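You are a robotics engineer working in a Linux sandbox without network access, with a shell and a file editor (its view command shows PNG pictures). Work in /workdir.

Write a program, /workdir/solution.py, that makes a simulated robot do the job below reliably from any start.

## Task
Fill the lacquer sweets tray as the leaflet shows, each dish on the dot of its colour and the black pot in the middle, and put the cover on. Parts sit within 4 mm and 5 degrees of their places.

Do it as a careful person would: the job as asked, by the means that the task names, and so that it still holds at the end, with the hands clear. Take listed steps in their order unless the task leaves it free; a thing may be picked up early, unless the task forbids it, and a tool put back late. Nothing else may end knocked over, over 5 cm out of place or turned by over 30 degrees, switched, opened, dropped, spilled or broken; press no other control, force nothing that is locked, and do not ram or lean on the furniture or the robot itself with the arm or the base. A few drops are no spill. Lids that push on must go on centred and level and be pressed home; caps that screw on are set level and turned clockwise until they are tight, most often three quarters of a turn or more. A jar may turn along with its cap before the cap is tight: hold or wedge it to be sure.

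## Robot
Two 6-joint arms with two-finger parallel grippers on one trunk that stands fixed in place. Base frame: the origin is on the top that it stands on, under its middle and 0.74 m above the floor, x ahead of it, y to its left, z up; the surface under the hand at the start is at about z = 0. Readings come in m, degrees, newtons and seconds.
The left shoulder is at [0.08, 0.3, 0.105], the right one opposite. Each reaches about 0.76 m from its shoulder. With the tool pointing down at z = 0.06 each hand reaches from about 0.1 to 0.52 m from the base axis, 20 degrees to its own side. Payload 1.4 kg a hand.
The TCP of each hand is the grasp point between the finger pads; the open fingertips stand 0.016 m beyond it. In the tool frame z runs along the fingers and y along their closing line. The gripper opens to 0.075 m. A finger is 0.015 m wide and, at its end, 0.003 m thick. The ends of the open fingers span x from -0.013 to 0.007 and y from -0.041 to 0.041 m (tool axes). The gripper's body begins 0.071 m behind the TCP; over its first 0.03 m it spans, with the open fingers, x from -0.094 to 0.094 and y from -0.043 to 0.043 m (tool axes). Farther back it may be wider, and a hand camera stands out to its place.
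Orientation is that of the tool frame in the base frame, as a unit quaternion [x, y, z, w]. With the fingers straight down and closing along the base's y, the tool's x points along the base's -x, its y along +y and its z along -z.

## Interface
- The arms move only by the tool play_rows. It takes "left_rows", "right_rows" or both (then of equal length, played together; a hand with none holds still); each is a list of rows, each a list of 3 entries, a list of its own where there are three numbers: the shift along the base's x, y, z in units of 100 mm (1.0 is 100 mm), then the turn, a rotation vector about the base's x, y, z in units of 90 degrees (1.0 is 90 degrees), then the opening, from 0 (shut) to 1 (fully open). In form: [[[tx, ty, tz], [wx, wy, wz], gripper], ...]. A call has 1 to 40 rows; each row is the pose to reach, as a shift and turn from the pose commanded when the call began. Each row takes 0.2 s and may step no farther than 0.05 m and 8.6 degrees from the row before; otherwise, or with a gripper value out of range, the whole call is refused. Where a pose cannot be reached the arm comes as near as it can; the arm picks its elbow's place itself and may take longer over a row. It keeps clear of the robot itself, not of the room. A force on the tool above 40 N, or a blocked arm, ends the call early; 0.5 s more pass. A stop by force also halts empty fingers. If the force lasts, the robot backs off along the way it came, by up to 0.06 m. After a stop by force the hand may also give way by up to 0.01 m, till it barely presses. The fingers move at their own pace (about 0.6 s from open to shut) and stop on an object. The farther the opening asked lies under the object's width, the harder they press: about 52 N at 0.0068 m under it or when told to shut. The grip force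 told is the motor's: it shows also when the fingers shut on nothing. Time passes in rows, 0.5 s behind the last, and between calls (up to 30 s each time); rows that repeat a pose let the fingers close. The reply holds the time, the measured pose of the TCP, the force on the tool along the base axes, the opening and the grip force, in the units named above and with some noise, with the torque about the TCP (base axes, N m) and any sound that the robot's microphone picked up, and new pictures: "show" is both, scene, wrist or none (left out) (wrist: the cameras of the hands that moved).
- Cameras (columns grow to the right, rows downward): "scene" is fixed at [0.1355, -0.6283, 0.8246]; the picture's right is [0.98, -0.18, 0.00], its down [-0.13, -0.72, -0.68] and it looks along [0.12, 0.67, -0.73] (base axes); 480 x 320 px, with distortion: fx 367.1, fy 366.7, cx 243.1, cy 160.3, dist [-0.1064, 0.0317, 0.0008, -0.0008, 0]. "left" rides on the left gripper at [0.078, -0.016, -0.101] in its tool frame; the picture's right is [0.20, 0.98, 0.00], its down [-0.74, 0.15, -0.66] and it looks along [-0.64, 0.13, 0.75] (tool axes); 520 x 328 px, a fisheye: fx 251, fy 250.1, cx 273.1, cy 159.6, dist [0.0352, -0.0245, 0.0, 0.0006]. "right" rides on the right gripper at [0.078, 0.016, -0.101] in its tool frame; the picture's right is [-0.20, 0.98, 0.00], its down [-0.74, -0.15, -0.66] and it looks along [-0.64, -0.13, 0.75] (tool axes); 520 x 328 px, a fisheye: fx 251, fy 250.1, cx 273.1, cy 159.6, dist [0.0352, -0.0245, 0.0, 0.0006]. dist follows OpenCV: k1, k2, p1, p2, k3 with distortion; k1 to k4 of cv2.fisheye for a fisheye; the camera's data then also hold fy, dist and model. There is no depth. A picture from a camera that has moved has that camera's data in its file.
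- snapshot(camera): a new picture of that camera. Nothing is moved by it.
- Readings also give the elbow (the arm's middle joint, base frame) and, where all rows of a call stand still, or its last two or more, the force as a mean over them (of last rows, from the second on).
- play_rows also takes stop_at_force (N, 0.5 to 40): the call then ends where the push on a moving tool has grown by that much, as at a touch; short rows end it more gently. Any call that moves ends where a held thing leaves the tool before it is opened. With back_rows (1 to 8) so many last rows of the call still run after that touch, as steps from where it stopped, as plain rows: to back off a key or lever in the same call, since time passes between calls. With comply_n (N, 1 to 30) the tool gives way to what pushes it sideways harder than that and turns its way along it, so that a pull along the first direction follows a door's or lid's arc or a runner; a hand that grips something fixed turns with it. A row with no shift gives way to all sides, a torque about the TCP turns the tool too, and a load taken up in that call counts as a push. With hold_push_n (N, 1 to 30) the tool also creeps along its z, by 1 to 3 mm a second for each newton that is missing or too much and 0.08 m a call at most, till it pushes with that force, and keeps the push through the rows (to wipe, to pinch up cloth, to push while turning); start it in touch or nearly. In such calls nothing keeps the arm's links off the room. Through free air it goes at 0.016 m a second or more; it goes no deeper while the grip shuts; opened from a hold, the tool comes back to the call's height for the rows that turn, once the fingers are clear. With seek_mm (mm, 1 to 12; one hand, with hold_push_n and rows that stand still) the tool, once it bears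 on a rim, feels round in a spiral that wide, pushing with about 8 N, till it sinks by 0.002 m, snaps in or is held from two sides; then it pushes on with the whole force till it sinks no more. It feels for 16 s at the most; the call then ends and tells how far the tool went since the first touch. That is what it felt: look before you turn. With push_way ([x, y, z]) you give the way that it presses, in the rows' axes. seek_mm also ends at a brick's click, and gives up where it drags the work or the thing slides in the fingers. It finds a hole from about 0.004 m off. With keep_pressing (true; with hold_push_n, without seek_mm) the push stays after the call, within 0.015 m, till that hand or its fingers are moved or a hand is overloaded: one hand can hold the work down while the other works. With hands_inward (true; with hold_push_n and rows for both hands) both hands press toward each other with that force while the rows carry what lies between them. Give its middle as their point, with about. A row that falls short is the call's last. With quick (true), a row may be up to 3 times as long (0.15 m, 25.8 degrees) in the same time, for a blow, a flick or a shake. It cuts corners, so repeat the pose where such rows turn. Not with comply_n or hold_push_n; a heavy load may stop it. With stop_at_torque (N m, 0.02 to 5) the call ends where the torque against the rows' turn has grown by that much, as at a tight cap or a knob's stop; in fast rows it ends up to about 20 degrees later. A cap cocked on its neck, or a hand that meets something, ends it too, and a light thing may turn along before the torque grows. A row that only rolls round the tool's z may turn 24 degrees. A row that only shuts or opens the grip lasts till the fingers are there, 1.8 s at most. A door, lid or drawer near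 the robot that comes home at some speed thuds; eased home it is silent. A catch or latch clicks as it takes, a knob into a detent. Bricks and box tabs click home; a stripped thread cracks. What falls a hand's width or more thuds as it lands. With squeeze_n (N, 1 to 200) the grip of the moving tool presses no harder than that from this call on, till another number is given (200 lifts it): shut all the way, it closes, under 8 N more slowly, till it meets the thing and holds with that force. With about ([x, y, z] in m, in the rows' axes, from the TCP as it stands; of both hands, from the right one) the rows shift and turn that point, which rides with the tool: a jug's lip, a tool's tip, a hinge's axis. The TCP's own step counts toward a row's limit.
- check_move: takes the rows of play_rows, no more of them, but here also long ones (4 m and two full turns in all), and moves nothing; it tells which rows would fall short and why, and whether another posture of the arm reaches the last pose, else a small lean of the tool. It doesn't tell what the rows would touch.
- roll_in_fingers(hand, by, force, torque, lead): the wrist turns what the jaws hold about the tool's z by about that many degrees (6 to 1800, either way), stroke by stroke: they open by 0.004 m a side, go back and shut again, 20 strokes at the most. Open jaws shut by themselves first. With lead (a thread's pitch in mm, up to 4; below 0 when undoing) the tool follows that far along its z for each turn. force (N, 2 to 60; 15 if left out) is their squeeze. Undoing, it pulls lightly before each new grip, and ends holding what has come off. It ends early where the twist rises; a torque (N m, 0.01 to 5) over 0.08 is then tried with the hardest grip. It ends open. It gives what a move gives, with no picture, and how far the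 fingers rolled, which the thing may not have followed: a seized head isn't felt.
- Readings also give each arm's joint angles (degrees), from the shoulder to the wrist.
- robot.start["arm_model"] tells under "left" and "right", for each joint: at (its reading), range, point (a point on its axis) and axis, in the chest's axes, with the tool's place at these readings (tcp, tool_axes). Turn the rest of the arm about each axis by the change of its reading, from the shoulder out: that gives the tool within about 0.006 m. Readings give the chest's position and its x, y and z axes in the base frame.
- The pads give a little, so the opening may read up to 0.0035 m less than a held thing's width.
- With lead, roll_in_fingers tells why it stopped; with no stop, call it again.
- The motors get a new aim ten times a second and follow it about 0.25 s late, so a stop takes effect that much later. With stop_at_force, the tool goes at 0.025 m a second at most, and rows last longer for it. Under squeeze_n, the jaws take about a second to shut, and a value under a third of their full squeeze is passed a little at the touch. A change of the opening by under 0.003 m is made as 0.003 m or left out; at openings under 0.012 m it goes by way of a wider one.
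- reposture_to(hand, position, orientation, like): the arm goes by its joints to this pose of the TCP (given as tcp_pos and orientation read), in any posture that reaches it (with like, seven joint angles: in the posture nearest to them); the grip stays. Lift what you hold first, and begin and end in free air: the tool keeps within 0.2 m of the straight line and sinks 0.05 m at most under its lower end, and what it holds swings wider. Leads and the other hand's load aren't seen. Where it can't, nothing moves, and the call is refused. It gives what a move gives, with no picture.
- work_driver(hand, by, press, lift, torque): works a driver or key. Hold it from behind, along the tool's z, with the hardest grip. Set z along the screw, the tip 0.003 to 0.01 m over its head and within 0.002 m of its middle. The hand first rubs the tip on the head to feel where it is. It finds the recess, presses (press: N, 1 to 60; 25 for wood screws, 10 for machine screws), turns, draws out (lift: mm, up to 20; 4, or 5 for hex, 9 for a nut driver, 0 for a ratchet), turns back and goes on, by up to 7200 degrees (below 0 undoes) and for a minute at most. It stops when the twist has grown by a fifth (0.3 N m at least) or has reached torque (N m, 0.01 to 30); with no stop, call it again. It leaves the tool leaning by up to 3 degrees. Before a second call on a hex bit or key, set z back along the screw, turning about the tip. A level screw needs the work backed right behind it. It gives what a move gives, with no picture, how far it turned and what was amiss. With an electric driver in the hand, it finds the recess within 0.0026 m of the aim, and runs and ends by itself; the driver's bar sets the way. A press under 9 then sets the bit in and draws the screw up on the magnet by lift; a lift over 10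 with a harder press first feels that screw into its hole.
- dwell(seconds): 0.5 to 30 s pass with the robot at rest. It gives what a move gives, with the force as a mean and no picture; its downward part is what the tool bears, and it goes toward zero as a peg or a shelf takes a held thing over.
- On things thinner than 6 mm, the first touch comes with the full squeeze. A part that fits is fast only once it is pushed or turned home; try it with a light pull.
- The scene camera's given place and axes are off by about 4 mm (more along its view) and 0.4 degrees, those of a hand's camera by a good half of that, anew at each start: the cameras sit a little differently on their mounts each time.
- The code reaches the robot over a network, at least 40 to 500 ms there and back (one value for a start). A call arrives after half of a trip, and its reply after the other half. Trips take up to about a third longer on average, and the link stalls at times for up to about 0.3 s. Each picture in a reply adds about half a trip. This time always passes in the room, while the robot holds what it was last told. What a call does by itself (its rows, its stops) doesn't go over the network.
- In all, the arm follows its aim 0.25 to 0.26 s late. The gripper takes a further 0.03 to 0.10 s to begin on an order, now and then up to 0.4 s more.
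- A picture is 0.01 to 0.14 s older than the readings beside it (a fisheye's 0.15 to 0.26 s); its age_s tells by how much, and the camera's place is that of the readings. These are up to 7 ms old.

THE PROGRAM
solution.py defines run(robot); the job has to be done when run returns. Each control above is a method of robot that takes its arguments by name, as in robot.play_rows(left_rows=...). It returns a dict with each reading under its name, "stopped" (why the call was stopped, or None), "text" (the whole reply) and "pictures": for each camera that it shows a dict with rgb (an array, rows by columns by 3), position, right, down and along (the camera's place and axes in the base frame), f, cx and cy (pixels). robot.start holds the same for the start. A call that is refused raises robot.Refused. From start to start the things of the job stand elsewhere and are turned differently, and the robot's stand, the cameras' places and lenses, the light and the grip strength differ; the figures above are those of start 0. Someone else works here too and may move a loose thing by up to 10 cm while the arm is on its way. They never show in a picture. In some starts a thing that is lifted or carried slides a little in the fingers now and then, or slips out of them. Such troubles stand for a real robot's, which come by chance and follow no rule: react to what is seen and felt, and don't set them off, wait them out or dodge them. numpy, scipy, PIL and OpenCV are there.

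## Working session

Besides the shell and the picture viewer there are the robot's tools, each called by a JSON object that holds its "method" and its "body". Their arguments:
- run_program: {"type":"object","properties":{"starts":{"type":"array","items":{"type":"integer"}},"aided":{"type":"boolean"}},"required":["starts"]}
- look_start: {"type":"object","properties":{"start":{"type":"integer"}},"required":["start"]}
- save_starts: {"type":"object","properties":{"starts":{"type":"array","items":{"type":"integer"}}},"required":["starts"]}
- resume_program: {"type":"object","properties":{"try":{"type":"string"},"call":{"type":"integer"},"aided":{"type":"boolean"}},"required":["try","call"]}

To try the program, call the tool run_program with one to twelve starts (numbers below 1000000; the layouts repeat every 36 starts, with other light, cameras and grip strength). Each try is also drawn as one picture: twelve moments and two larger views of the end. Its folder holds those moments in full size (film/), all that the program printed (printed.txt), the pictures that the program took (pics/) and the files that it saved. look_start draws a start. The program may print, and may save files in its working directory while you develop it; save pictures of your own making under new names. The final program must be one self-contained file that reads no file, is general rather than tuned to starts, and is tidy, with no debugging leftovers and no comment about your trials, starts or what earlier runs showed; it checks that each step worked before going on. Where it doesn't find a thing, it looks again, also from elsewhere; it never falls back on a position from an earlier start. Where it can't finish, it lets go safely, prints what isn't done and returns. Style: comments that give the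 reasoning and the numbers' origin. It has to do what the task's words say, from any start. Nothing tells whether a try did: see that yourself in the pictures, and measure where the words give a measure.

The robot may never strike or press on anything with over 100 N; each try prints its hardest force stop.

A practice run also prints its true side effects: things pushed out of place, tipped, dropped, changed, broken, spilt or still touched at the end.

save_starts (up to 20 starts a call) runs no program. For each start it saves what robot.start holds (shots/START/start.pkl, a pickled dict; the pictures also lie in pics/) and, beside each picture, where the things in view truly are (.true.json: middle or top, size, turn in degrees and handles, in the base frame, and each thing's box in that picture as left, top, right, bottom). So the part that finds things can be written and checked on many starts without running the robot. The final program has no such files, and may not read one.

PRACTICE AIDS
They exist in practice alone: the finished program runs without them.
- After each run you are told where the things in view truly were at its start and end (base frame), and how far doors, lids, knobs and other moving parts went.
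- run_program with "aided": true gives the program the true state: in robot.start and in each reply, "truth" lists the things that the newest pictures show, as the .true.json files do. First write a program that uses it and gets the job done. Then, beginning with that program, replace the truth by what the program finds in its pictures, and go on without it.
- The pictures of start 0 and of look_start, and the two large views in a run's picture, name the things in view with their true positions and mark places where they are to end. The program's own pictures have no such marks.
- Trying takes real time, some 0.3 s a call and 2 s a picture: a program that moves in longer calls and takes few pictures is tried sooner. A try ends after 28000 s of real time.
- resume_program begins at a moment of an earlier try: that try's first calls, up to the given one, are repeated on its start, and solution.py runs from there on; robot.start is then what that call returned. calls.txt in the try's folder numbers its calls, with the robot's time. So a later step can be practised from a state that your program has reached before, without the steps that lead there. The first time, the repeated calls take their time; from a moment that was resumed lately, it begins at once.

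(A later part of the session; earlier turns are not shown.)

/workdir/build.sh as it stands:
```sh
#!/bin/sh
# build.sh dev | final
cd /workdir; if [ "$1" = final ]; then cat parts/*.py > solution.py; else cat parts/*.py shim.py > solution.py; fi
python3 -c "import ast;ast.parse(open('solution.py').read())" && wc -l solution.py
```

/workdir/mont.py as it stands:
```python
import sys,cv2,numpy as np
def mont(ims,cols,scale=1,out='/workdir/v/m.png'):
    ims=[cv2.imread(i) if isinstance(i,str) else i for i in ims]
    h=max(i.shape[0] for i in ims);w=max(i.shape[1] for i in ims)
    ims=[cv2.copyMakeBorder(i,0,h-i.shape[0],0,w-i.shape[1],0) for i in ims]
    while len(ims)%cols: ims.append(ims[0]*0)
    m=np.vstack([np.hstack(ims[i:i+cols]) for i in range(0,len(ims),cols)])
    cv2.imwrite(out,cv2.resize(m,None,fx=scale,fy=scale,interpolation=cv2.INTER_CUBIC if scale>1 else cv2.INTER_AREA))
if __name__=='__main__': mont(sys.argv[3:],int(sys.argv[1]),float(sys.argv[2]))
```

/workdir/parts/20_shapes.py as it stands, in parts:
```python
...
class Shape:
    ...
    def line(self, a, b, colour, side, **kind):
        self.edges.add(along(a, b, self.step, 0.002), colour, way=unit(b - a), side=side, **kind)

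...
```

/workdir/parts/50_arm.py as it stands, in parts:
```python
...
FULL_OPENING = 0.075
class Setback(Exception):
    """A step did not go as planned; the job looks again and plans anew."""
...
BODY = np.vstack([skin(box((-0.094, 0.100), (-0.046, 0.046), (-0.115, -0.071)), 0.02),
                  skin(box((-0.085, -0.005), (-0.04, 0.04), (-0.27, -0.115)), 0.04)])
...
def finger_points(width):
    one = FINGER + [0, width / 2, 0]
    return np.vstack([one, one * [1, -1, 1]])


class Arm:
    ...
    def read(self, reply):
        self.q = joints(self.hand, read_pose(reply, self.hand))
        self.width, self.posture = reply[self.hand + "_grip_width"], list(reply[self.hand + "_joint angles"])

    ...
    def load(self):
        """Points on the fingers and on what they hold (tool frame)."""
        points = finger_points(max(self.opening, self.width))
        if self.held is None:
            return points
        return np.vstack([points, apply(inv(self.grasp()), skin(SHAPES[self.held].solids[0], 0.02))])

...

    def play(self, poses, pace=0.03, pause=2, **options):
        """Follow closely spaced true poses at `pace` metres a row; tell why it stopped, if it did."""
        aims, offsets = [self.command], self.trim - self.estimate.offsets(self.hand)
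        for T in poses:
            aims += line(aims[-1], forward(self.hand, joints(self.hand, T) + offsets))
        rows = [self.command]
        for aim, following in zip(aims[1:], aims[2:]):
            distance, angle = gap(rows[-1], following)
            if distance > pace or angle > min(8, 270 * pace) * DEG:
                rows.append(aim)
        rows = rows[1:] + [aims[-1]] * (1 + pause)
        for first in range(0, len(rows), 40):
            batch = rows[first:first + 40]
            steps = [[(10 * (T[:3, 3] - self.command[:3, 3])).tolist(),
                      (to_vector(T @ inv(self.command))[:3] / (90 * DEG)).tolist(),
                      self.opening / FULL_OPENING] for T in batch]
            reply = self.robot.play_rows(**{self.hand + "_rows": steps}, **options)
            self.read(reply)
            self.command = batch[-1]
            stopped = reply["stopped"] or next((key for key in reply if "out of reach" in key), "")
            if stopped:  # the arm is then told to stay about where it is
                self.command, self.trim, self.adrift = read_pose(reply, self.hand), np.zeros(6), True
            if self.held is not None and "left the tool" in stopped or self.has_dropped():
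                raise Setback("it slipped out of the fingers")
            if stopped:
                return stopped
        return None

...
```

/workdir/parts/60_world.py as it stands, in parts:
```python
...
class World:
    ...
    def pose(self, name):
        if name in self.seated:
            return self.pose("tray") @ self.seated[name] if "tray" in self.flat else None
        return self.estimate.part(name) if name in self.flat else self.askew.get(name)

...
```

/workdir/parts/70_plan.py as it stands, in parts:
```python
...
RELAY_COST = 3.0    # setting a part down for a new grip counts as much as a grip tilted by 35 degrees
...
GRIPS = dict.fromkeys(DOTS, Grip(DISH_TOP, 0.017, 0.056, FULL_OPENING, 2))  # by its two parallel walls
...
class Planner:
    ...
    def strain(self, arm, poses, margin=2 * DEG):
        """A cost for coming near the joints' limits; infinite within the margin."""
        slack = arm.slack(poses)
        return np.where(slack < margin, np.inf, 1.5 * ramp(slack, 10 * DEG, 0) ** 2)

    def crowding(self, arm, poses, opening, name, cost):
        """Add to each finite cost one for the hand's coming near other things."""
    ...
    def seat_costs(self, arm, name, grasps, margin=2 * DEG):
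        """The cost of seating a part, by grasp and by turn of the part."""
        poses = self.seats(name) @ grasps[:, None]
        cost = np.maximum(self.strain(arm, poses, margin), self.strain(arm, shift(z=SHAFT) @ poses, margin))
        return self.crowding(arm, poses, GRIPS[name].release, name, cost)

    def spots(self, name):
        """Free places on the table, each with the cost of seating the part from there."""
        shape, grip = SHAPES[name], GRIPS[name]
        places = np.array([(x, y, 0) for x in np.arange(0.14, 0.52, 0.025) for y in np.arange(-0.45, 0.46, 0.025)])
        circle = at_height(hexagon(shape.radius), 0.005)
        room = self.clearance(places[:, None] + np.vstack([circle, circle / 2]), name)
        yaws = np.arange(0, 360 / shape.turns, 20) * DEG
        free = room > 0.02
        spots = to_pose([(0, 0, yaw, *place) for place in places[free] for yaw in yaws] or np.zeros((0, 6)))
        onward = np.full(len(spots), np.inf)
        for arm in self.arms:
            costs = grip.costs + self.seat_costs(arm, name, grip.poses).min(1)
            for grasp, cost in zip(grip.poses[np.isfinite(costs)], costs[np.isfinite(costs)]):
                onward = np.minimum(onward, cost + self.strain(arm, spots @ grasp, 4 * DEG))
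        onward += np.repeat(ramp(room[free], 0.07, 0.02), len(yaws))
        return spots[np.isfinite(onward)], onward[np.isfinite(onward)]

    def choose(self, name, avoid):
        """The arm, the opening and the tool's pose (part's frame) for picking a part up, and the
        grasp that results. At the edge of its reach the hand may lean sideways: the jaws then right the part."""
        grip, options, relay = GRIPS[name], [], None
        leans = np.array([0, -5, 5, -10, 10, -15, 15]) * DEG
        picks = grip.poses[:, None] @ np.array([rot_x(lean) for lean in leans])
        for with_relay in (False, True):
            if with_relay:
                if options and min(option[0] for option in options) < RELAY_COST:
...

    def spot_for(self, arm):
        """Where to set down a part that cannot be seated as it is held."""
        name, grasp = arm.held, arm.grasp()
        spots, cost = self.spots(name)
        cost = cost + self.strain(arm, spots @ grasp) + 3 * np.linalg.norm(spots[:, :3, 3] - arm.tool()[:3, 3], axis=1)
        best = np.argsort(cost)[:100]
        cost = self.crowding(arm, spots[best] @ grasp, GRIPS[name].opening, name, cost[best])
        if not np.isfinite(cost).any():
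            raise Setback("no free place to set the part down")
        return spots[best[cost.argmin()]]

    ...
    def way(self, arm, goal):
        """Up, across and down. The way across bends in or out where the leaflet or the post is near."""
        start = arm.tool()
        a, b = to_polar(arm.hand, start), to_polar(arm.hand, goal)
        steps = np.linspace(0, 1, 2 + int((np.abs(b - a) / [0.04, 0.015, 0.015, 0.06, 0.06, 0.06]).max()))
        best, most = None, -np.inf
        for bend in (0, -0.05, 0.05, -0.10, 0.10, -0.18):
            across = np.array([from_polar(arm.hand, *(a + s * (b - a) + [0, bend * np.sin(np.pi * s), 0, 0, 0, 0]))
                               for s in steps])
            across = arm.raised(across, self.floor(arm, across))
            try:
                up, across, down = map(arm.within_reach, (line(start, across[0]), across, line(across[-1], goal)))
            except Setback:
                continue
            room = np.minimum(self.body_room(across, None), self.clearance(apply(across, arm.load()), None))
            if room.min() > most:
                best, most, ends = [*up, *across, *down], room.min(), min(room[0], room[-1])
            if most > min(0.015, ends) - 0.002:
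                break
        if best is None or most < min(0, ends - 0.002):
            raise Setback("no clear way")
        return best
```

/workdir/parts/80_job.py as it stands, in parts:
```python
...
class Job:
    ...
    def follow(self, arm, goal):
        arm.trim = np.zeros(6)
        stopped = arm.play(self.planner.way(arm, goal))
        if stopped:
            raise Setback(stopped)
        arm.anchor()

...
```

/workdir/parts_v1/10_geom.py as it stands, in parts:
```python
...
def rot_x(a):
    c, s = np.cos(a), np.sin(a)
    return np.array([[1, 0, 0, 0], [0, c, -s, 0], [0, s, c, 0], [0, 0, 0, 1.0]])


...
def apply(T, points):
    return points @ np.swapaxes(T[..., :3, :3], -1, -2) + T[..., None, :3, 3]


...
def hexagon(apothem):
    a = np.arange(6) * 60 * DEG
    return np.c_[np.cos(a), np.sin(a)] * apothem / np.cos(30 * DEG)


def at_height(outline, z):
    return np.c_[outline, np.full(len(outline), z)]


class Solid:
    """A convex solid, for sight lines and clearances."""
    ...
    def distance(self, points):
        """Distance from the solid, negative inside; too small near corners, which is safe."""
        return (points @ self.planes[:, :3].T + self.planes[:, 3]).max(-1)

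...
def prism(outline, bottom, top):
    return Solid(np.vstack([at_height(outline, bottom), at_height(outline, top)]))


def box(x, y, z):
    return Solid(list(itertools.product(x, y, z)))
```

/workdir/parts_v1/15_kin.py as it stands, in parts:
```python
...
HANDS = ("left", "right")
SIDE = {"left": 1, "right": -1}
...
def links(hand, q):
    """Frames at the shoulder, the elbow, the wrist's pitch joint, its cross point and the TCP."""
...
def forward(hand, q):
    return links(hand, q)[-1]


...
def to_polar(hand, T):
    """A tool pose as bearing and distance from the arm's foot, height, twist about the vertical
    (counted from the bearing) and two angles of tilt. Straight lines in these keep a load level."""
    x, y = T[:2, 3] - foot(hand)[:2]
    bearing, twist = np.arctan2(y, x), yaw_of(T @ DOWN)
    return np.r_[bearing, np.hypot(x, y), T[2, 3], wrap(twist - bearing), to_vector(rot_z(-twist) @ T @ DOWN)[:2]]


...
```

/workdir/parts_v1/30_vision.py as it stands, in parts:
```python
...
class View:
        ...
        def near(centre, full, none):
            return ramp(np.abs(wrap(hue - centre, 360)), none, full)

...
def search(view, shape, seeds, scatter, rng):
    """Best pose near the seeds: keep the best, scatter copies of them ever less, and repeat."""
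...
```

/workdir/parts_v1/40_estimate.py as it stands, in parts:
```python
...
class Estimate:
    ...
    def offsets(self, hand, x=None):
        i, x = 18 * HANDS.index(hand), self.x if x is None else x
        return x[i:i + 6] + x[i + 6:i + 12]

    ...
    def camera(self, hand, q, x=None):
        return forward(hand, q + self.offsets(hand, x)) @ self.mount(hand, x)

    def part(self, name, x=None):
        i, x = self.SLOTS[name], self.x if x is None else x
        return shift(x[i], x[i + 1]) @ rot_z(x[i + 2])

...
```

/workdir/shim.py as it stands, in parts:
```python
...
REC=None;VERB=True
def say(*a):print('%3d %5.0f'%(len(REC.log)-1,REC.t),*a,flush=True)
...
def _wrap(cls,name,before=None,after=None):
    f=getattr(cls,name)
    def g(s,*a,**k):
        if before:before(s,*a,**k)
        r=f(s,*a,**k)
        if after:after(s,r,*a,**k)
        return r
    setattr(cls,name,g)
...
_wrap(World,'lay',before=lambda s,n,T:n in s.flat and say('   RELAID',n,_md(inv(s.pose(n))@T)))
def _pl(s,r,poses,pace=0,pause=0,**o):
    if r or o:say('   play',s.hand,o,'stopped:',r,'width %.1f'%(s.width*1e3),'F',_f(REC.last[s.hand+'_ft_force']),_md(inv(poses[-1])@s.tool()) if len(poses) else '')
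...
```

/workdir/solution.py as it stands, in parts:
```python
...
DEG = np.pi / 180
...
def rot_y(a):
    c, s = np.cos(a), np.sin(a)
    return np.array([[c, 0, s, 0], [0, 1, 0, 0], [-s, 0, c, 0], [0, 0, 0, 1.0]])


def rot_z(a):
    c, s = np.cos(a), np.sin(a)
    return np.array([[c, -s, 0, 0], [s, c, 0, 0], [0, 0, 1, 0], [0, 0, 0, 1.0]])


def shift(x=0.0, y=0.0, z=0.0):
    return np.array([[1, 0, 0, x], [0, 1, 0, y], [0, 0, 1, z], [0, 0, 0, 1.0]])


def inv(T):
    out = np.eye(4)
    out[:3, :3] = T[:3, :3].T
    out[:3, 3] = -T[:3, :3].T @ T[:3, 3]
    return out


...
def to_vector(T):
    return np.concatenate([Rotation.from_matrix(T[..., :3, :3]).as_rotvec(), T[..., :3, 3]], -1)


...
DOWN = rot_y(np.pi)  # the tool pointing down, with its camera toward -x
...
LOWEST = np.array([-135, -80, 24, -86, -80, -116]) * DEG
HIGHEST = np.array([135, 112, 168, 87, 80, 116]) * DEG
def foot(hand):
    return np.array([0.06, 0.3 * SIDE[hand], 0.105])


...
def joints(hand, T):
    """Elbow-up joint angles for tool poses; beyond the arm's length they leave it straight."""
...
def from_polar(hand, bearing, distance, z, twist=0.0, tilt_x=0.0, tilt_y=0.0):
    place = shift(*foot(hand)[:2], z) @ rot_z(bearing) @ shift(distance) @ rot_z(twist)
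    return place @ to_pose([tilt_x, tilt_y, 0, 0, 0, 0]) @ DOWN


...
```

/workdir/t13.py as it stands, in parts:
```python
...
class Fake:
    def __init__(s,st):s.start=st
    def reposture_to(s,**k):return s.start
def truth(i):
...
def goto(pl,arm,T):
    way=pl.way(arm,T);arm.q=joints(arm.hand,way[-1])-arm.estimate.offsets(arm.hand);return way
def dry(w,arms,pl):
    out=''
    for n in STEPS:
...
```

```bash
cd /workdir && python3 - <<'E'
import pickle
o=pickle.load(open('runs/010_start16/log.pkl','rb'));print(len(o));print(o[3][5]);print(o[40][5])
E
cat t15.py | head -40
```

```text
408
{'stopped': None, 'text': "right hand would fall short: row 11, 12, 13, 14, 15, 16, 17, 18, 19, 20 (row 11: the arm would meet the robot's body; short by 0.012 m and 0.0 degrees; no clear posture reaches the last pose from here)", 'right hand would fall short': "row 11, 12, 13, 14, 15, 16, 17, 18, 19, 20 (row 11: the arm would meet the robot's body; short by 0.012 m and 0.0 degrees; no clear posture reaches the last pose from here)", 'truth': [{'name': 'lacquer sweets tray', 'centre': [0.387, -0.006, 0.012], 'size': [0.238, 0.206, 0.023], 'yaw': -83.0, 'tilt': 0, 'foot_top_z': [0.0, 0.023]}, {'name': 'red sweets dish', 'centre': [0.471, 0.266, 0.018], 'size': [0.094, 0.056, 0.036], 'yaw': 105.0, 'tilt': 0, 'foot_top_z': [0.0, 0.036]}, {'name': 'yellow sweets dish', 'centre': [0.158, -0.141, 0.018], 'size': [0.094, 0.056, 0.036], 'yaw': 83.0, 'tilt': 0, 'foot_top_z': [0.0, 0.036]}, {'name': 'green sweets dish', 'centre': [0.41, 0.396, 0.018], 'size': [0.094, 0.056, 0.036], 'yaw': 96.0, 'tilt': 0, 'foot_top_z': [0.0, 0.036]}, {'name': 'orange sweets dish', 'centre': [0.166, 0.046, 0.018], 'size': [0.094, 0.056, 0.036], 'yaw': 110.0, 'tilt': 0, 'foot_top_z': [0.0, 0.036]}, {'name':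 'blue sweets dish', 'centre': [0.172, -0.309, 0.018], 'size': [0.094, 0.056, 0.036], 'yaw': 163.0, 'tilt': 0, 'foot_top_z': [0.0, 0.036]}, {'name': 'white sweets dish', 'centre': [0.293, 0.217, 0.018], 'size': [0.094, 0.056, 0.036], 'yaw': 63.0, 'tilt': 0, 'foot_top_z': [0.0, 0.036]}, {'name': 'melon seed pot', 'centre': [0.167, 0.307, 0.028], 'size': [0.058, 0.05, 0.056], 'yaw': -165.0, 'tilt': 0, 'foot_top_z': [0.0, 0.056]}, {'name': 'lacquer cover', 'centre': [0.446, -0.287, 0.045], 'size': [0.227, 0.197, 0.09], 'yaw': -75.0, 'tilt': 0, 'foot_top_z': [0.0, 0.09]}, {'name': 'leaflet', 'centre': [0.722, 0.087, 0.133], 'size': [0.42, 0.193, 0.265], 'yaw': -98.0, 'tilt': 0, 'foot_top_z': [0.0, 0.265]}]}
{'stopped': None, 'text': "right hand would fall short: row 19, 20 (row 19: the arm would meet the robot's body; short by 0.006 m and 0.0 degrees; no clear posture reaches the last pose from here)", 'right hand would fall short': "row 19, 20 (row 19: the arm would meet the robot's body; short by 0.006 m and 0.0 degrees; no clear posture reaches the last pose from here)", 'truth': [{'name': 'lacquer sweets tray', 'centre': [0.387, -0.006, 0.012], 'size': [0.238, 0.206, 0.023], 'yaw': -83.0, 'tilt': 0, 'foot_top_z': [0.0, 0.023]}, {'name': 'red sweets dish', 'centre': [0.471, 0.266, 0.018], 'size': [0.094, 0.056, 0.036], 'yaw': 105.0, 'tilt': 0, 'foot_top_z': [0.0, 0.036]}, {'name': 'yellow sweets dish', 'centre': [0.158, -0.141, 0.018], 'size': [0.094, 0.056, 0.036], 'yaw': 83.0, 'tilt': 0, 'foot_top_z': [0.0, 0.036]}, {'name': 'green sweets dish', 'centre': [0.41, 0.396, 0.018], 'size': [0.094, 0.056, 0.036], 'yaw': 96.0, 'tilt': 0, 'foot_top_z': [0.0, 0.036]}, {'name': 'orange sweets dish', 'centre': [0.166, 0.046, 0.018], 'size': [0.094, 0.056, 0.036], 'yaw': 110.0, 'tilt':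 0, 'foot_top_z': [0.0, 0.036]}, {'name': 'blue sweets dish', 'centre': [0.172, -0.309, 0.018], 'size': [0.094, 0.056, 0.036], 'yaw': 163.0, 'tilt': 0, 'foot_top_z': [0.0, 0.036]}, {'name': 'white sweets dish', 'centre': [0.293, 0.217, 0.018], 'size': [0.094, 0.056, 0.036], 'yaw': 63.0, 'tilt': 0, 'foot_top_z': [0.0, 0.036]}, {'name': 'melon seed pot', 'centre': [0.167, 0.307, 0.028], 'size': [0.058, 0.05, 0.056], 'yaw': -165.0, 'tilt': 0, 'foot_top_z': [0.0, 0.056]}, {'name': 'lacquer cover', 'centre': [0.446, -0.287, 0.045], 'size': [0.227, 0.197, 0.09], 'yaw': -75.0, 'tilt': 0, 'foot_top_z': [0.0, 0.09]}, {'name': 'leaflet', 'centre': [0.722, 0.087, 0.133], 'size': [0.42, 0.193, 0.265], 'yaw': -98.0, 'tilt': 0, 'foot_top_z': [0.0, 0.265]}]}
exec(open('dev.py').read())
import re
from scipy.optimize import least_squares
D=[];tab={}
for z,tw,tilt,rs,Ts,r in pickle.load(open('runs/010_start16/log.pkl','rb')):
    m=re.search(r'\(row (\d+): ([^;]*); short by ([\d.]+) m and ([\d.]+)',r['text'])
    v='  .'
    if m and 'body' in m[2]:
        k=int(m[1])-1;rl=min(rs[k]+float(m[3]),rs[k]+.012);T=shift(rl-rs[k])@Ts[k];v='%3d'%(rl*1e3)+('>' if k==0 else '')
        if k>0:D.append(T)
    tab.setdefault((z,tilt),[]).append(v)
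for k,v in tab.items():print('%.3f %3d'%k,*v)
D=np.array(D);q=joints('right',D);S=np.array([inv(links('right',x)[0]) for x in q])
def feats(p):
    cam=apply(S@D,np.array([[p[0],.016,-.101]]))[:,0]
    a=np.hypot(np.hypot(cam[:,0],cam[:,1]),cam[:,2]-np.clip(cam[:,2],0,UPPER))-p[1]
    sides=apply(D,np.array([[p[2],s*p[3],p[4]] for s in (-1,1)]))-foot('right')
    b=np.hypot(np.hypot(sides[...,0]-p[7],sides[...,1]),np.maximum(sides[...,2]-p[6],0)).min(1)-p[5]
    return np.minimum(a,b),a<b
r=least_squares(lambda p:feats(p)[0],[.078,.06,0,.06,-.09,.07,.1,0],loss='soft_l1',f_scale=.003)
f,w=feats(r.x);print(r.x*1e3,np.percentile(f,[0,2,10,50,90,98,100])*1e3,w.mean())
def seg(P,top):return np.hypot(np.hypot(P[...,0],P[...,1]),P[...,2]-np.clip(P[...,2],-1 if top<.2 else 0,top))
def feats(p):
    a=seg(apply(S@D,np.array([p[0:3]])),UPPER)[:,0]-p[3]
    b=seg(apply(D,np.array([[p[4],s*p[5],p[6]] for s in (-1,1)]))-foot('right')-[p[9],0,0],p[8]).min(1)-p[7]
    c=seg(apply(S@D,np.array([[p[10],s*p[11],p[12]] for s in (-1,1)])),UPPER).min(1)-p[13]
    F=np.array([a,b,c]);return F.min(0),F.argmin(0)
rng=np.random.default_rng(0);best=None
for t in range(25):
    x0=np.array([.085,.016,-.101,.055,-.02,.05,-.07,.07,.02,0,-.06,.06,-.1,.05])+rng.normal(size=14)*.015
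    r=least_squares(lambda p:np.r_[feats(p)[0],.02*(p-x0)],x0,loss='soft_l1',f_scale=.003)
    if best is None or r.cost<best.cost:best=r
f,w=feats(best.x);print(best.x*1e3,np.percentile(f,[0,2,10,50,90,98,100])*1e3,np.bincount(w))
```

```bash
cd /workdir && cat parts/*.py > solution.py && cat >> solution.py <<'E'

import pickle
def run(robot):
    def go(h,C):robot.reposture_to(hand=h,position=C[:3,3].tolist(),orientation=Rotation.from_matrix(C[:3,:3]).as_quat().tolist())
    go('right',from_polar('right',-40*DEG,.31,.15));C=from_polar('left',-50*DEG,.3,.13);go('left',C)
    out=[]
    for z in (.036,.12):
      for r in (.16,.20,.24,.28,.32,.36,.42,.47):
        for tw in (-105,-70,-35,0,35,70,105):
          for tilt in (-25,0,25):
            bs=np.arange(-55,-113,-1.5)
            Ts=[shift(*foot('left')[:2],z)@rot_z(b*DEG)@shift(r)@rot_z(tw*DEG)@rot_y(tilt*DEG)@DOWN for b in bs]
            q=joints('left',Ts[0])
            if np.minimum(q-LOWEST,HIGHEST-q).min()<0:continue
            rows=[[((T[:3,3]-C[:3,3])*10).tolist(),(to_vector(T@inv(C))[:3]/(np.pi/2)).tolist(),1] for T in Ts]
            try:a=robot.check_move(left_rows=rows)['text']
            except robot.Refused as e:a='refused '+str(e)
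            out.append((z,r,tw,tilt,bs,Ts,a))
    pickle.dump(out,open('log.pkl','wb'))
E
```

```text
(no output)
```

{"method": "run_program", "body": {"starts": [16], "aided": true}}

```text
start 16: the program ran to its end; ended at 53 s after 267 calls; force stops 0; side effects: none; picture: runs/014_start16/film.png
truly, at the start (base frame, m): lacquer sweets tray middle [0.387, -0.006, 0.012], turned -83.0 degrees; red sweets dish middle [0.471, 0.266, 0.018], turned 105.0 degrees; yellow sweets dish middle [0.158, -0.141, 0.018], turned 83.0 degrees; green sweets dish middle [0.41, 0.396, 0.018], turned 96.0 degrees; orange sweets dish middle [0.166, 0.046, 0.018], turned 110.0 degrees; blue sweets dish middle [0.172, -0.309, 0.018], turned 163.0 degrees; white sweets dish middle [0.293, 0.217, 0.018], turned 63.0 degrees; melon seed pot middle [0.167, 0.307, 0.028], turned -165.0 degrees; lacquer cover middle [0.446, -0.287, 0.045], turned -75.0 degrees; leaflet middle [0.722, 0.087, 0.133], turned -98.0 degrees
truly, at the end (base frame, m): lacquer sweets tray middle [0.387, -0.006, 0.012], turned -83.0 degrees; red sweets dish middle [0.471, 0.266, 0.018], turned 105.0 degrees; yellow sweets dish middle [0.158, -0.141, 0.018], turned 83.0 degrees; green sweets dish middle [0.41, 0.396, 0.018], turned 96.0 degrees; orange sweets dish middle [0.166, 0.046, 0.018], turned 110.0 degrees; blue sweets dish middle [0.172, -0.309, 0.018], turned 163.0 degrees; white sweets dish middle [0.293, 0.217, 0.018], turned 63.0 degrees; melon seed pot middle [0.167, 0.307, 0.028], turned -165.0 degrees; lacquer cover middle [0.446, -0.287, 0.045], turned -75.0 degrees
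```

```bash
cd /workdir && cat > t23.py <<'E'
exec(open('dev.py').read())
import re
from scipy.optimize import least_squares
D={'body':[],'other':[]};tab={};free=[]
for z,r,tw,tilt,bs,Ts,a in pickle.load(open('runs/014_start16/log.pkl','rb')):
    m=re.search(r'\(row (\d+): ([^;]*); short by ([\d.]+) m and ([\d.]+)',a)
    v='   . ';k=len(Ts)
    if m:
        k=int(m[1])-1;kind='body' if 'body' in m[2] else 'other' if 'other' in m[2] else 'j';v='%4d%s'%(bs[k],kind[0])
        if k>0 and kind in D:D[kind].append(Ts[k])
    free+=Ts[:k:2]
    tab.setdefault((z,r,tilt),{})[tw]=v
for k,v in tab.items():
    if k[2]==0 or k[1] in (.28,.42):print('%.3f %.2f %3d'%k,*[v.get(t,'     ') for t in (-105,-70,-35,0,35,70,105)])
def arm_d(T):
    L=links('left',joints('left',T));P=np.array([l[:3,3] for l in L[:4]]);pts=np.vstack([np.linspace(P[i],P[i+1],30) for i in range(3)]);return np.hypot(*pts[:,:2].T).min()
B=np.array(D['body']);print(len(B),len(D['other']))
a=np.array([(arm_d(T),np.hypot(*apply(T,BODY)[:,:2].T).min()) for T in B])*1e3;print(a[np.argsort(a[:,0])][::5].T)
pickle.dump((D,free),open('v/self.pkl','wb'))
E
python3 t23.py
```

```text
0.036 0.16   0  -62b  -77b    .  -101b    .   -88b  -77b
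0.036 0.20   0    .   -83b  -92b  -85b  -94b -104b    . 
0.036 0.24   0  -76b  -80b  -76b  -85b  -86b  -89b  -85b
0.036 0.28 -25  -88b  -91b  -85b  -83b  -83b  -70b  -80b
0.036 0.28   0  -77b  -76b  -80b  -83b  -85b  -83b  -88b
0.036 0.28  25  -71b  -68b  -77b  -83b  -85b  -88b  -92b
0.036 0.32   0  -80b  -76b  -83b  -85b  -88b  -83b  -89b
0.036 0.36   0  -80b  -85b  -88b  -91b  -86b  -94b  -89b
0.036 0.42 -25 -110b -110b -104b  -91b  -82b -103b -103b
0.036 0.42   0 -100b -101b -103b  -98b -109b -112b -112b
0.036 0.42  25  -80b  -77b                    -92b -104b
0.036 0.47   0  -80b  -79o                    -83b  -86b
0.120 0.16   0    .     .     .     .     .     .     . 
0.120 0.20   0    .   -92b -100b  -92b -103b    .     . 
0.120 0.24   0  -85b  -91b  -85b  -92b  -98b -100b  -92b
0.120 0.28 -25  -92b  -97b  -89b  -91b  -91b  -79b  -86b
0.120 0.28   0  -85b  -86b  -86b  -92b  -92b  -95b  -91b
0.120 0.28  25  -79b  -77b                    -95b -100b
0.120 0.32   0  -88b  -83b  -91b  -92b -103b  -88b -103b
0.120 0.36   0  -88b  -92b  -95b -104b  -92b -101b  -98b
0.120 0.42   0 -104b                                  . 
0.120 0.42  25  -92b                                  . 
0.120 0.42 -25          .  -110b  -98b  -88b -106b      
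218 1
[[   1.99    9.13   15.12   23.00   26.23   29.30   30.79   34.14   36.96   44.92   46.83   47.98   50.42   54.48   57.18   59.20   63.63   66.01   70.44   72.38
    74.41   75.26   78.21   81.91   85.64   87.68   89.52   91.65   93.59   96.04   99.56  101.05  102.41  104.52  105.94  110.42  114.15  116.47  122.48  128.49
   133.03  151.14  165.93  211.07]
 [   5.73   24.96   14.82    5.84   12.17    0.89    3.50   55.53    7.77    9.37   11.38    8.31    8.53    9.37    3.50   10.94   20.64    6.69   24.58   57.37
   103.11   90.47   28.57  119.05   40.28   10.49    7.57    6.75   61.83   41.97   64.02   50.08    4.22   62.24   16.07   17.38    7.77   32.21   15.95    4.75
     4.86   28.73  107.56  118.77]]
```

```bash
cd /workdir && python3 mont.py 2 1.6 shots/2/pics/000_scene.png runs/013_start0/film/$(ls runs/013_start0/film | sed -n 6p); ls runs/013_start0/film
```

```text
00_0s.png
01_17s.png
02_44s.png
03_87s.png
04_105s.png
05_137s.png
06_163s.png
07_204s.png
08_240s.png
09_285s.png
10_359s.png
11_403s.png
```

View /workdir/v/m.png

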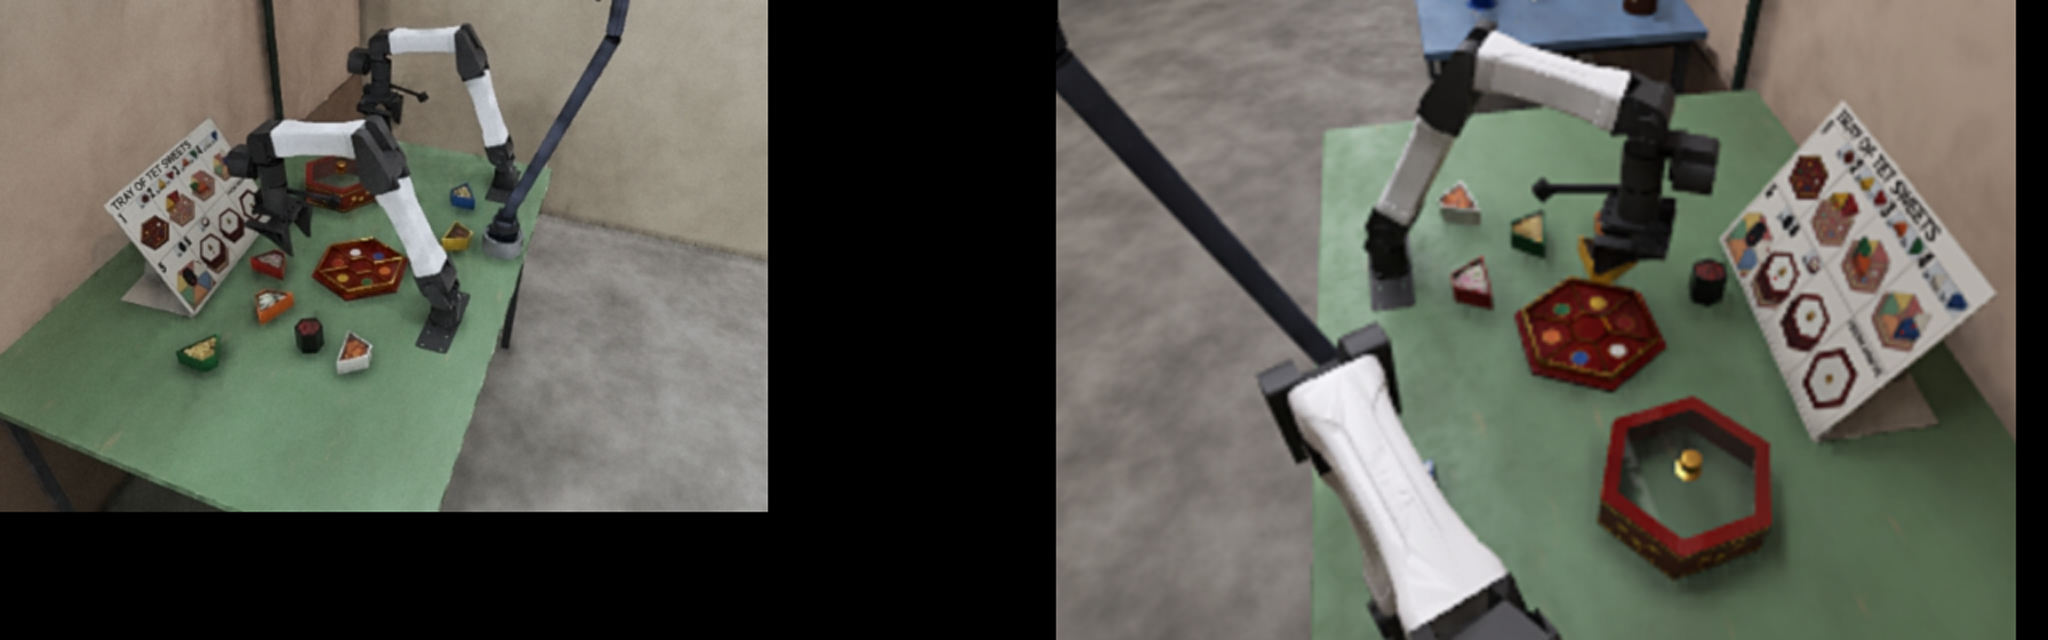

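```bash
cd /workdir && cat > t24.py <<'E'
exec(open('dev.py').read())
D,free=pickle.load(open('v/self.pkl','rb'));B=np.array(D['body']);F=np.array(free)
class A:hand='left'
def own(T):
    camera,*jaws=apply(T,np.array([[0.087,-0.017,-0.118],[-0.025,0.017,-0.05],[-0.025,-0.017,-0.05]]))
    off=apply(inv(links('left',joints('left',T))[0]),camera[None])[0]
    return np.hypot(*off[:2])<.062 or min(np.hypot(*(p-foot('left'))[:2]) for p in jaws)<.124
B=B[[not own(T) for T in B]];F=F[[not own(T) for T in F]];print(len(B),len(F))
PTS=np.vstack([BODY,finger_points(.075)])
def mast(r,lean,rb,hb):
    return [prism(hexagon(rb),0,hb),Solid(np.vstack([at_height(hexagon(r),hb),at_height(hexagon(r)-[.5*np.tan(lean*DEG),0],hb+.5)]))]
PB,PF=apply(B,PTS),apply(F[::3],PTS)
for r in (.02,.03,.04):
  for lean in (0,15,25,35):
    for rb,hb in ((.052,.07),(.052,.1),(.06,.09)):
        S=mast(r,lean,rb,hb);c=lambda P:np.min([s.distance(P).min(-1) for s in S],0)
        b,f=c(PB),c(PF);print(r,lean,rb,hb,'missed %.2f worst %.0f  falsely blocked %.2f'%((b>.006).mean(),b.max()*1e3,(f<.006).mean()))
S=mast(.03,25,.052,.1);b=np.min([s.distance(PB).min(-1) for s in S],0)
for T,x in zip(B[b>.006],b[b>.006]):print('%.0f'%(x*1e3),to_polar('left',T)*[1/DEG,1,1,1/DEG,1/DEG,1/DEG],joints('left',T)/DEG)
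E
python3 t24.py
```

```text
217 3279
0.02 0 0.052 0.07 missed 0.19 worst 72  falsely blocked 0.16
0.02 0 0.052 0.1 missed 0.15 worst 72  falsely blocked 0.19
0.02 0 0.06 0.09 missed 0.13 worst 64  falsely blocked 0.20
0.02 15 0.052 0.07 missed 0.25 worst 72  falsely blocked 0.09
0.02 15 0.052 0.1 missed 0.18 worst 72  falsely blocked 0.15
0.02 15 0.06 0.09 missed 0.16 worst 64  falsely blocked 0.15
0.02 25 0.052 0.07 missed 0.41 worst 72  falsely blocked 0.07
0.02 25 0.052 0.1 missed 0.21 worst 72  falsely blocked 0.14
0.02 25 0.06 0.09 missed 0.24 worst 64  falsely blocked 0.13
0.02 35 0.052 0.07 missed 0.49 worst 72  falsely blocked 0.06
0.02 35 0.052 0.1 missed 0.27 worst 72  falsely blocked 0.13
0.02 35 0.06 0.09 missed 0.33 worst 64  falsely blocked 0.12
0.03 0 0.052 0.07 missed 0.16 worst 72  falsely blocked 0.20
0.03 0 0.052 0.1 missed 0.12 worst 72  falsely blocked 0.23
0.03 0 0.06 0.09 missed 0.11 worst 64  falsely blocked 0.24
0.03 15 0.052 0.07 missed 0.16 worst 72  falsely blocked 0.12
0.03 15 0.052 0.1 missed 0.11 worst 72  falsely blocked 0.18
0.03 15 0.06 0.09 missed 0.10 worst 64  falsely blocked 0.18
0.03 25 0.052 0.07 missed 0.29 worst 72  falsely blocked 0.09
0.03 25 0.052 0.1 missed 0.13 worst 72  falsely blocked 0.16
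0.03 25 0.06 0.09 missed 0.17 worst 64  falsely blocked 0.15
0.03 35 0.052 0.07 missed 0.39 worst 72  falsely blocked 0.08
0.03 35 0.052 0.1 missed 0.19 worst 72  falsely blocked 0.15
0.03 35 0.06 0.09 missed 0.24 worst 64  falsely blocked 0.14
0.04 0 0.052 0.07 missed 0.15 worst 72  falsely blocked 0.28
0.04 0 0.052 0.1 missed 0.12 worst 72  falsely blocked 0.30
0.04 0 0.06 0.09 missed 0.11 worst 64  falsely blocked 0.31
0.04 15 0.052 0.07 missed 0.13 worst 72  falsely blocked 0.19
0.04 15 0.052 0.1 missed 0.10 worst 72  falsely blocked 0.24
0.04 15 0.06 0.09 missed 0.10 worst 64  falsely blocked 0.23
0.04 25 0.052 0.07 missed 0.18 worst 72  falsely blocked 0.13
0.04 25 0.052 0.1 missed 0.11 worst 72  falsely blocked 0.19
0.04 25 0.06 0.09 missed 0.10 worst 64  falsely blocked 0.19
0.04 35 0.052 0.07 missed 0.31 worst 72  falsely blocked 0.10
0.04 35 0.052 0.1 missed 0.15 worst 68  falsely blocked 0.17
0.04 35 0.06 0.09 missed 0.18 worst 64  falsely blocked 0.16
41 [ -62.50    0.16    0.04 -105.00   -0.00   -0.00] [-78.42 -24.10 143.90  60.20   0.00  89.08]
65 [-73.00   0.16   0.04 -70.00   0.00 -25.00] [-62.14 -26.44 144.51  57.70  24.66  79.94]
10 [-77.50   0.16   0.04 -70.00  -0.00  -0.00] [-90.76 -17.45 139.84  57.61   0.00  56.74]
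36 [-101.50    0.16    0.04  -35.00    0.00  -25.00] [-94.11 -36.37 149.80  47.58  16.55  39.60]
40 [-76.00   0.16   0.04  70.00   0.00 -25.00] [-86.86 -26.44 144.51  57.70 -24.66 -79.94]
31 [-88.00   0.16   0.04  70.00   0.00  -0.00] [-74.74 -17.45 139.84  57.61  -0.00 -56.74]
7 [-77.50   0.16   0.04 105.00   0.00  -0.00] [-61.58 -24.10 143.90  60.20  -0.00 -89.08]
44 [-76.00   0.16   0.04 105.00   0.00  25.00] [-37.03 -12.70 145.30  58.12  22.72 -63.87]
7 [-76.00   0.24   0.04 -35.00   0.00  -0.00] [-81.21   4.82 120.27  54.90   0.00  29.79]
41 [-77.50   0.42   0.04 -70.00   0.00  25.00] [-90.24  54.78  52.92  86.45 -20.82  54.65]
10 [-112.00    0.42    0.04   70.00   -0.00   -0.00] [-106.58   39.23   72.09   68.68   -0.00  -64.58]
24 [-92.50   0.42   0.04  70.00  -0.00  25.00] [-79.76  54.78  52.92  86.45  20.82 -54.65]
57 [ -80.50    0.47    0.04 -105.00   -0.00   -0.00] [-85.78  45.64  61.14  73.22   0.00  99.72]
56 [ -73.00    0.47    0.04 -105.00    0.00   25.00] [-86.54  44.82  70.40  64.10 -24.99  91.61]
60 [-85.00   0.47   0.04 -70.00   0.00 -25.00] [-81.43  42.80  65.52  64.17  23.91  71.98]
47 [-89.50   0.47   0.04 -35.00  -0.00 -25.00] [-87.25  35.08  79.28  45.27  14.82  34.58]
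10 [-83.50   0.47   0.04   0.00   0.00 -25.00] [-83.50  32.57  83.81  38.61  -0.00   0.00]
38 [-83.50   0.47   0.04  70.00  -0.00 -25.00] [-87.07  42.80  65.52  64.17 -23.91 -71.98]
47 [-83.50   0.47   0.04  70.00  -0.00  -0.00] [-78.64  54.62  44.95  80.43  -0.00 -65.14]
63 [-86.50   0.47   0.04 105.00  -0.00  -0.00] [-81.22  45.64  61.14  73.22  -0.00 -99.72]
72 [-86.50   0.47   0.04 105.00  -0.00  25.00] [-72.96  44.82  70.40  64.10  24.99 -91.61]
31 [-74.50   0.16   0.12 -70.00  -0.00  25.00] [-102.13   -4.52  118.80   84.73  -16.55   39.58]
7 [-79.00   0.20   0.12 -70.00  -0.00  25.00] [-102.53    3.00  111.27   83.53  -17.84   43.66]
11 [-92.50   0.20   0.12   0.00   0.00  -0.00] [-92.50  -6.13 111.53  74.61  -0.00   0.00]
7 [-103.00    0.20    0.12   35.00   -0.00   -0.00] [-96.91  -7.58 112.79  74.79  -0.00 -28.91]
7 [-94.00   0.24   0.12   0.00   0.00 -25.00] [-94.00 -20.84 123.55  52.29  -0.00   0.00]
8 [-83.50   0.32   0.12 -70.00   0.00  -0.00] [-90.52  14.33  89.54  76.13   0.00  62.98]
42 [-112.00    0.47    0.12  -70.00   -0.00  -25.00] [-108.43   45.93   40.76   85.80   23.91   71.98]
30 [-104.50    0.47    0.12   70.00    0.00  -25.00] [-108.07   45.93   40.76   85.80  -23.91  -71.98]
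```

```bash
cd /workdir && cat > sub.py <<'E'
def sub(f,a,b,n=1):
    f=f if '/' in f or '.' in f else __import__('glob').glob('/workdir/parts/%s*'%f)[0]
    s=open(f).read();assert s.count(a)>=1,(f,a);assert n==0 or s.count(a)==n,(f,a,s.count(a));open(f,'w').write(s.replace(a,b))
E
python3 - <<'E'
from sub import sub
sub('70','''# The post between the arms, and each arm's base plate and column.
FIXTURES = [prism(hexagon(0.052), 0, 0.07), prism(hexagon(0.030), 0, 0.6)]
for _x, _y, _ in map(foot, HANDS):
    FIXTURES += [box((_x - 0.04, _x + 0.04), (_y - 0.10, _y + 0.10), (0, 0.02)),''','''# The mast between the arms, which leans back from its socket, and each arm's base plate and column.
# They include the berth that the robot's own collision check gives them.
FIXTURES = [prism(hexagon(0.055), 0, 0.09),
            Solid([*at_height(hexagon(0.03), 0.09), *at_height(hexagon(0.03) - [0.13, 0], 0.6)])]
for _x, _y, _ in map(foot, HANDS):
    FIXTURES += [box((_x - 0.052, _x + 0.052), (_y - 0.118, _y + 0.118), (0, 0.03)),''')
sub('50','''to keep the arm off the post, the gripper
        off either arm's column or the camera off the upper arm. The distances are those at which
        check_move objects."""
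        bearing, distance = to_polar(self.hand, T)[:2]
        other_foot = foot(self.hand)[:2] * [1, -1]
        if -SIDE[self.hand] * bearing > 80 * DEG and distance > 0.25:
            return True
        if np.linalg.norm(apply(T, BODY)[:, :2] - other_foot, axis=1).min() < 0.08:
''','''to keep the gripper off either arm's column
        or the camera off the upper arm. The distances are those at which check_move objects."""
        other_foot = foot(self.hand)[:2] * [1, -1]
        if np.linalg.norm(apply(T, BODY)[:, :2] - other_foot, axis=1).min() < 0.08:
''')
E
./build.sh dev && (python3 t13.py $(seq 0 17) > v/a.txt & python3 t13.py $(seq 18 35) > v/b.txt; wait; cat v/a.txt v/b.txt)
```

```text
1699 solution.py
 0  6s  | l5 l-5 | l0 | l0 | l0 | l0 | l40L15(43) l0 | l-20 | r-20
 1  7s  | l-15 | l0 | l0 l0 | l0 l0 ?white | l0 | l0 | r-15 l0
 2  6s  | l-30 | l0 | l10 | l-15 l0 | l0 | l-5 | l0 | l-35
 3  4s  | l-5 | l-10 | l0 l0 | l0 | l15 | r-5 | r-15 | r-10
 4  3s  | l0 | l0 | l0 | l0 | l0 | r0 | l0 | r-20
 5  3s  | l0 | l0 | l-10 | l0 l-5 | l-10 | r-25 | l-10 | r-25
 6  5s  | r0 | l-10 | l-35 | l0 r-10 | l5 | r0 l-15 | r10 | r-15
 7  5s  | l0 | l15 | l5L5 | l0 | l0 | l-10 | l5 | r10(23) l10
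 8  7s  | l5 | l-5 | l-5 l0 | l-5 | l-5 l0 | l-10 | l10 | r0 l-10
 9  4s  | l0 | l0 l0 | l0 | l0 | l5 | r0 l0 | l-25 | r-25
10  3s  | l-5 | l-15 l0 | l-10L10 | l0 | l0 | r5 | l-15 | r-25
11  4s  | l0 | l0 | l5 l0 | l10L5 | l-5 | l0 | l0 | l-25
12  4s  | l0 | l-15 | l-10 | l0 | l5 | r0 | l0 | r-10
13  5s  | r-5 | r0 | r5 | l0 | l5 r0 | r0 | r5 | r-5
14  3s  | l0 | l-5 | l0 r-10 | l-10 | l-15 | r0 r-20 | l-15 | r-25
15  4s  | r10 | r-15 | r-5 | l-35 r0 | r-5 | r0 | r-20 | r5
16  6s  | l-5 l-5 | l-15 | r0 | l0 | l0 r-5 | r25 r0 | l30 | r10(28)
17  4s  | r0 | l0 | l25 | l-20 | l0 | r0 l-10 | l10(22) | r-20
18  3s  | l-15 | l0 ?orange | l0 | l0 | r15 | l-10 | r-15
19  5s  | r0 | r0 | l0 r5 | l0 r-5 | l0 | r-10 | l-35 | r-10
20  5s  | r-5 | r0 r0 | r-5 | r-5 | r0 | r0 r0 | l5 r5 | r-10
21  6s  | r-20 | l-10L5 | l0 | l0 | l-10 r-5 | r15L5 | l5 | r-10
22  5s  | r5 | l0 l-10 | l0 l0 | l-5 | r5 | r0 | l0 | r0
23  4s  | l0 l0 | l-5 | l-5 l0 | l0 | l-5 | l-5 | l-25 | r-25
24  4s  | r0 | l-25 r0 | r0 | l5 | l0 r0 | r0 | r15(25) | r0
25  5s  | r10 | l-5 | r-10 | l0 l-5 | l-5 | r0 | l-10 | r0
26  5s  | l0 | l0 | l0 | l15 | l-5 ?blue | l-10 | r-10 l10
27  6s  | r5 r0 | r0 | r0 | l0 r0 | l-20 | r0 r0 | r-20 | r0
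28  4s  | r-15 | l0 r-5 | l-10 | l-25 | l-15 | r5 l0 | l-20 | r-15
29  4s  | r0 | r5 | r-5 | l5 | l0 r0 | r10 | l-20 | r-15
30  4s  | l-10 | l-10 | l0 l0 | l-10 | l10 | r0 | r-25 | r-10
31  4s  | r0 | l0 l-10 | r-20 | l-5 | r0 | r0 r0 | l-25 | r0
32  5s  | r0 | l5 | l0 | l-5 | l0 | r0 | l0 | r0
33  3s  | r0 r-15 | l-25 | l-5 | l-15 | r5 | r-5 | l-15 | r-15
34  3s  | l-5 | l-10 | l-25 | l-10 | l-25 | r5 r-15 | l-25 | r-20
35  3s  | r20(20) | l0 r15 | r-15 | l5 | r-10 | r-5 | l-25 | r15
```

```bash
cd /workdir && python3 - <<'E'
from sub import sub
sub('70','''# They include the berth that the robot's own collision check gives them.
''','')
sub('70','box((_x - 0.052, _x + 0.052), (_y - 0.118, _y + 0.118), (0, 0.03))','box((_x - 0.04, _x + 0.04), (_y - 0.10, _y + 0.10), (0, 0.02))')
sub('70','np.arange(0.14, 0.52, 0.025)','np.arange(0.17, 0.52, 0.025)')
s=open('parts/70_plan.py').read();a=s.index('    def choose(');b=s.index('    def spot_for(')
s=s[:a]+'''    def picks(self, name, tried, relay):
        """The ways to pick a part up, for seating it directly or for a relay: cost, arm, opening,
        the tool's pose (part's frame) and the grasp that results. At the edge of its reach the
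        hand may lean sideways: the jaws then right the part."""
        grip, found = GRIPS[name], []
        leans = np.array([0, -5, 5, -10, 10, -15, 15]) * DEG
        picks = grip.poses[:, None] @ np.array([rot_x(lean) for lean in leans])
        poses = self.world.pose(name) @ picks
        spots, onward = self.spots(name) if relay else (None, None)
        for arm in self.arms:
            cost = grip.costs[:, None] + (leans / (4 * DEG)) ** 2 + self.strain(arm, poses)
            for i in np.flatnonzero(np.isfinite(cost).any(1)):
                if relay:
                    cost[i] += RELAY_COST + (self.strain(arm, spots @ grip.poses[i], 4 * DEG) + onward).min(initial=np.inf)
                else:
                    cost[i] += self.seat_costs(arm, name, grip.poses[i:i + 1]).min()
            for hand, failed in tried:  # try another way than one that has just failed
                alike = np.linalg.norm(to_vector(inv(failed) @ grip.poses)[:, :3], axis=1) < 8 * DEG
                cost[alike] += 2 * (hand == arm.hand)
            # A narrower opening fits between things, but leaves less room for error.
            for opening, risk in ((grip.opening, 0), (grip.release, 1 + (leans / (2 * DEG)) ** 2)):
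                total = self.crowding(arm, poses, opening, name, cost + risk)
                found += [(total[i, k], arm, opening, picks[i, k], grip.poses[i])
                          for i, k in np.argwhere(np.isfinite(total))]
        return found

    def choose(self, name, tried):
        """The best pick that the robot's own collision check lets pass."""
        options, relays_known = self.picks(name, tried, False), False
        for _ in range(60):
            options.sort(key=lambda option: option[0])
            if not relays_known and (not options or options[0][0] > RELAY_COST):
                options, relays_known = options + self.picks(name, tried, True), True
            elif options:
                _, arm, opening, pick, grasp = options.pop(0)
                way = self.way(arm, self.world.pose(name) @ pick)
                if way is not None and not arm.would_meet_body(way, opening):
                    return arm, opening, pick, grasp
        raise Setback("no grip reaches both the part and its place")

'''+s[b:]
open('parts/70_plan.py','w').write(s)
sub('70','''        if best is None or most < min(0, ends - 0.002):
            raise Setback("no clear way")
        return best
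''','''        return best if most > min(0, ends - 0.002) else None
''')
sub('70','best, most = None, -np.inf','best, most, ends = None, -np.inf, 0.0')
sub('70','''bends in or out where the leaflet or the post is near."""''','''bends in or out where the leaflet or the mast is near.
        None if there is no clear way."""''')
sub('70','''            if most > min(0.015, ends) - 0.002:
                break''','''                if most > min(0.015, ends) - 0.002:
                    break''')
sub('80','''        arm.trim = np.zeros(6)
        stopped = arm.play(self.planner.way(arm, goal))
''','''        arm.trim, way = np.zeros(6), self.planner.way(arm, goal)
        stopped = "no clear way" if way is None else arm.play(way)
''')
sub('50','''    def play(self, poses,''','''    def aim(self, T):
        """The pose to command for a true pose."""
        return forward(self.hand, joints(self.hand, T) + self.trim - self.estimate.offsets(self.hand))

    def rows(self, aims, opening):
        return {self.hand + "_rows": [[(10 * (T[:3, 3] - self.command[:3, 3])).tolist(),
                                       (to_vector(T @ inv(self.command))[:3] / (90 * DEG)).tolist(),
                                       opening / FULL_OPENING] for T in aims]}

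    def would_meet_body(self, way, opening):
        aims = [self.aim(way[i]) for i in np.linspace(0, len(way) - 1, 20).astype(int)]
        return "robot's body" in self.robot.check_move(**self.rows(aims, opening))["text"]

    def play(self, poses,''')
sub('50','''        aims, offsets = [self.command], self.trim - self.estimate.offsets(self.hand)
        for T in poses:
            aims += line(aims[-1], forward(self.hand, joints(self.hand, T) + offsets))
''','''        aims = [self.command]
        for T in poses:
            aims += line(aims[-1], self.aim(T))
''')
sub('50','''            steps = [[(10 * (T[:3, 3] - self.command[:3, 3])).tolist(),
                      (to_vector(T @ inv(self.command))[:3] / (90 * DEG)).tolist(),
                      self.opening / FULL_OPENING] for T in batch]
            reply = self.robot.play_rows(**{self.hand + "_rows": steps}, **options)
''','''            reply = self.robot.play_rows(**self.rows(batch, self.opening), **options)
''')
sub('t13.py',"    def reposture_to(s,**k):return s.start","    def check_move(s,**k):return {'text':''}")
sub('t13.py',"way=pl.way(arm,T);","way=pl.way(arm,T)\n    if way is None:raise Setback('no way')\n    ")
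sub('shim.py',"def _pl(","_wrap(Arm,'would_meet_body',after=lambda s,r,w,o:r and say('   check',s.hand,o,REC.last['text'][-150:]))\ndef _pl(")
E
./build.sh dev && python3 t13.py 0 2 8 21 27
```

```text
1716 solution.py
 0  5s  | l5 l0 | l0 | l0 | l0 | l0 | l0 | l-20 | r-20
 2  6s  | l-30 | l0 | l10 | l-15 l0 | l0 | l-5 | l0 | l-35
 8  8s  | l5 | l-5 | l-5 l0 | l-5 | l0 l0 | l-10 | l10 | r0 l-10
21  6s  | r-20 | l-10L5 | l0 | l0 | l-10 r-5 | r15L5 | l5 | r-10
27  6s  | r5 r0 | r0 | r0 | l0 r0 | l-20 | r0 r0 | r-20 | r0
```

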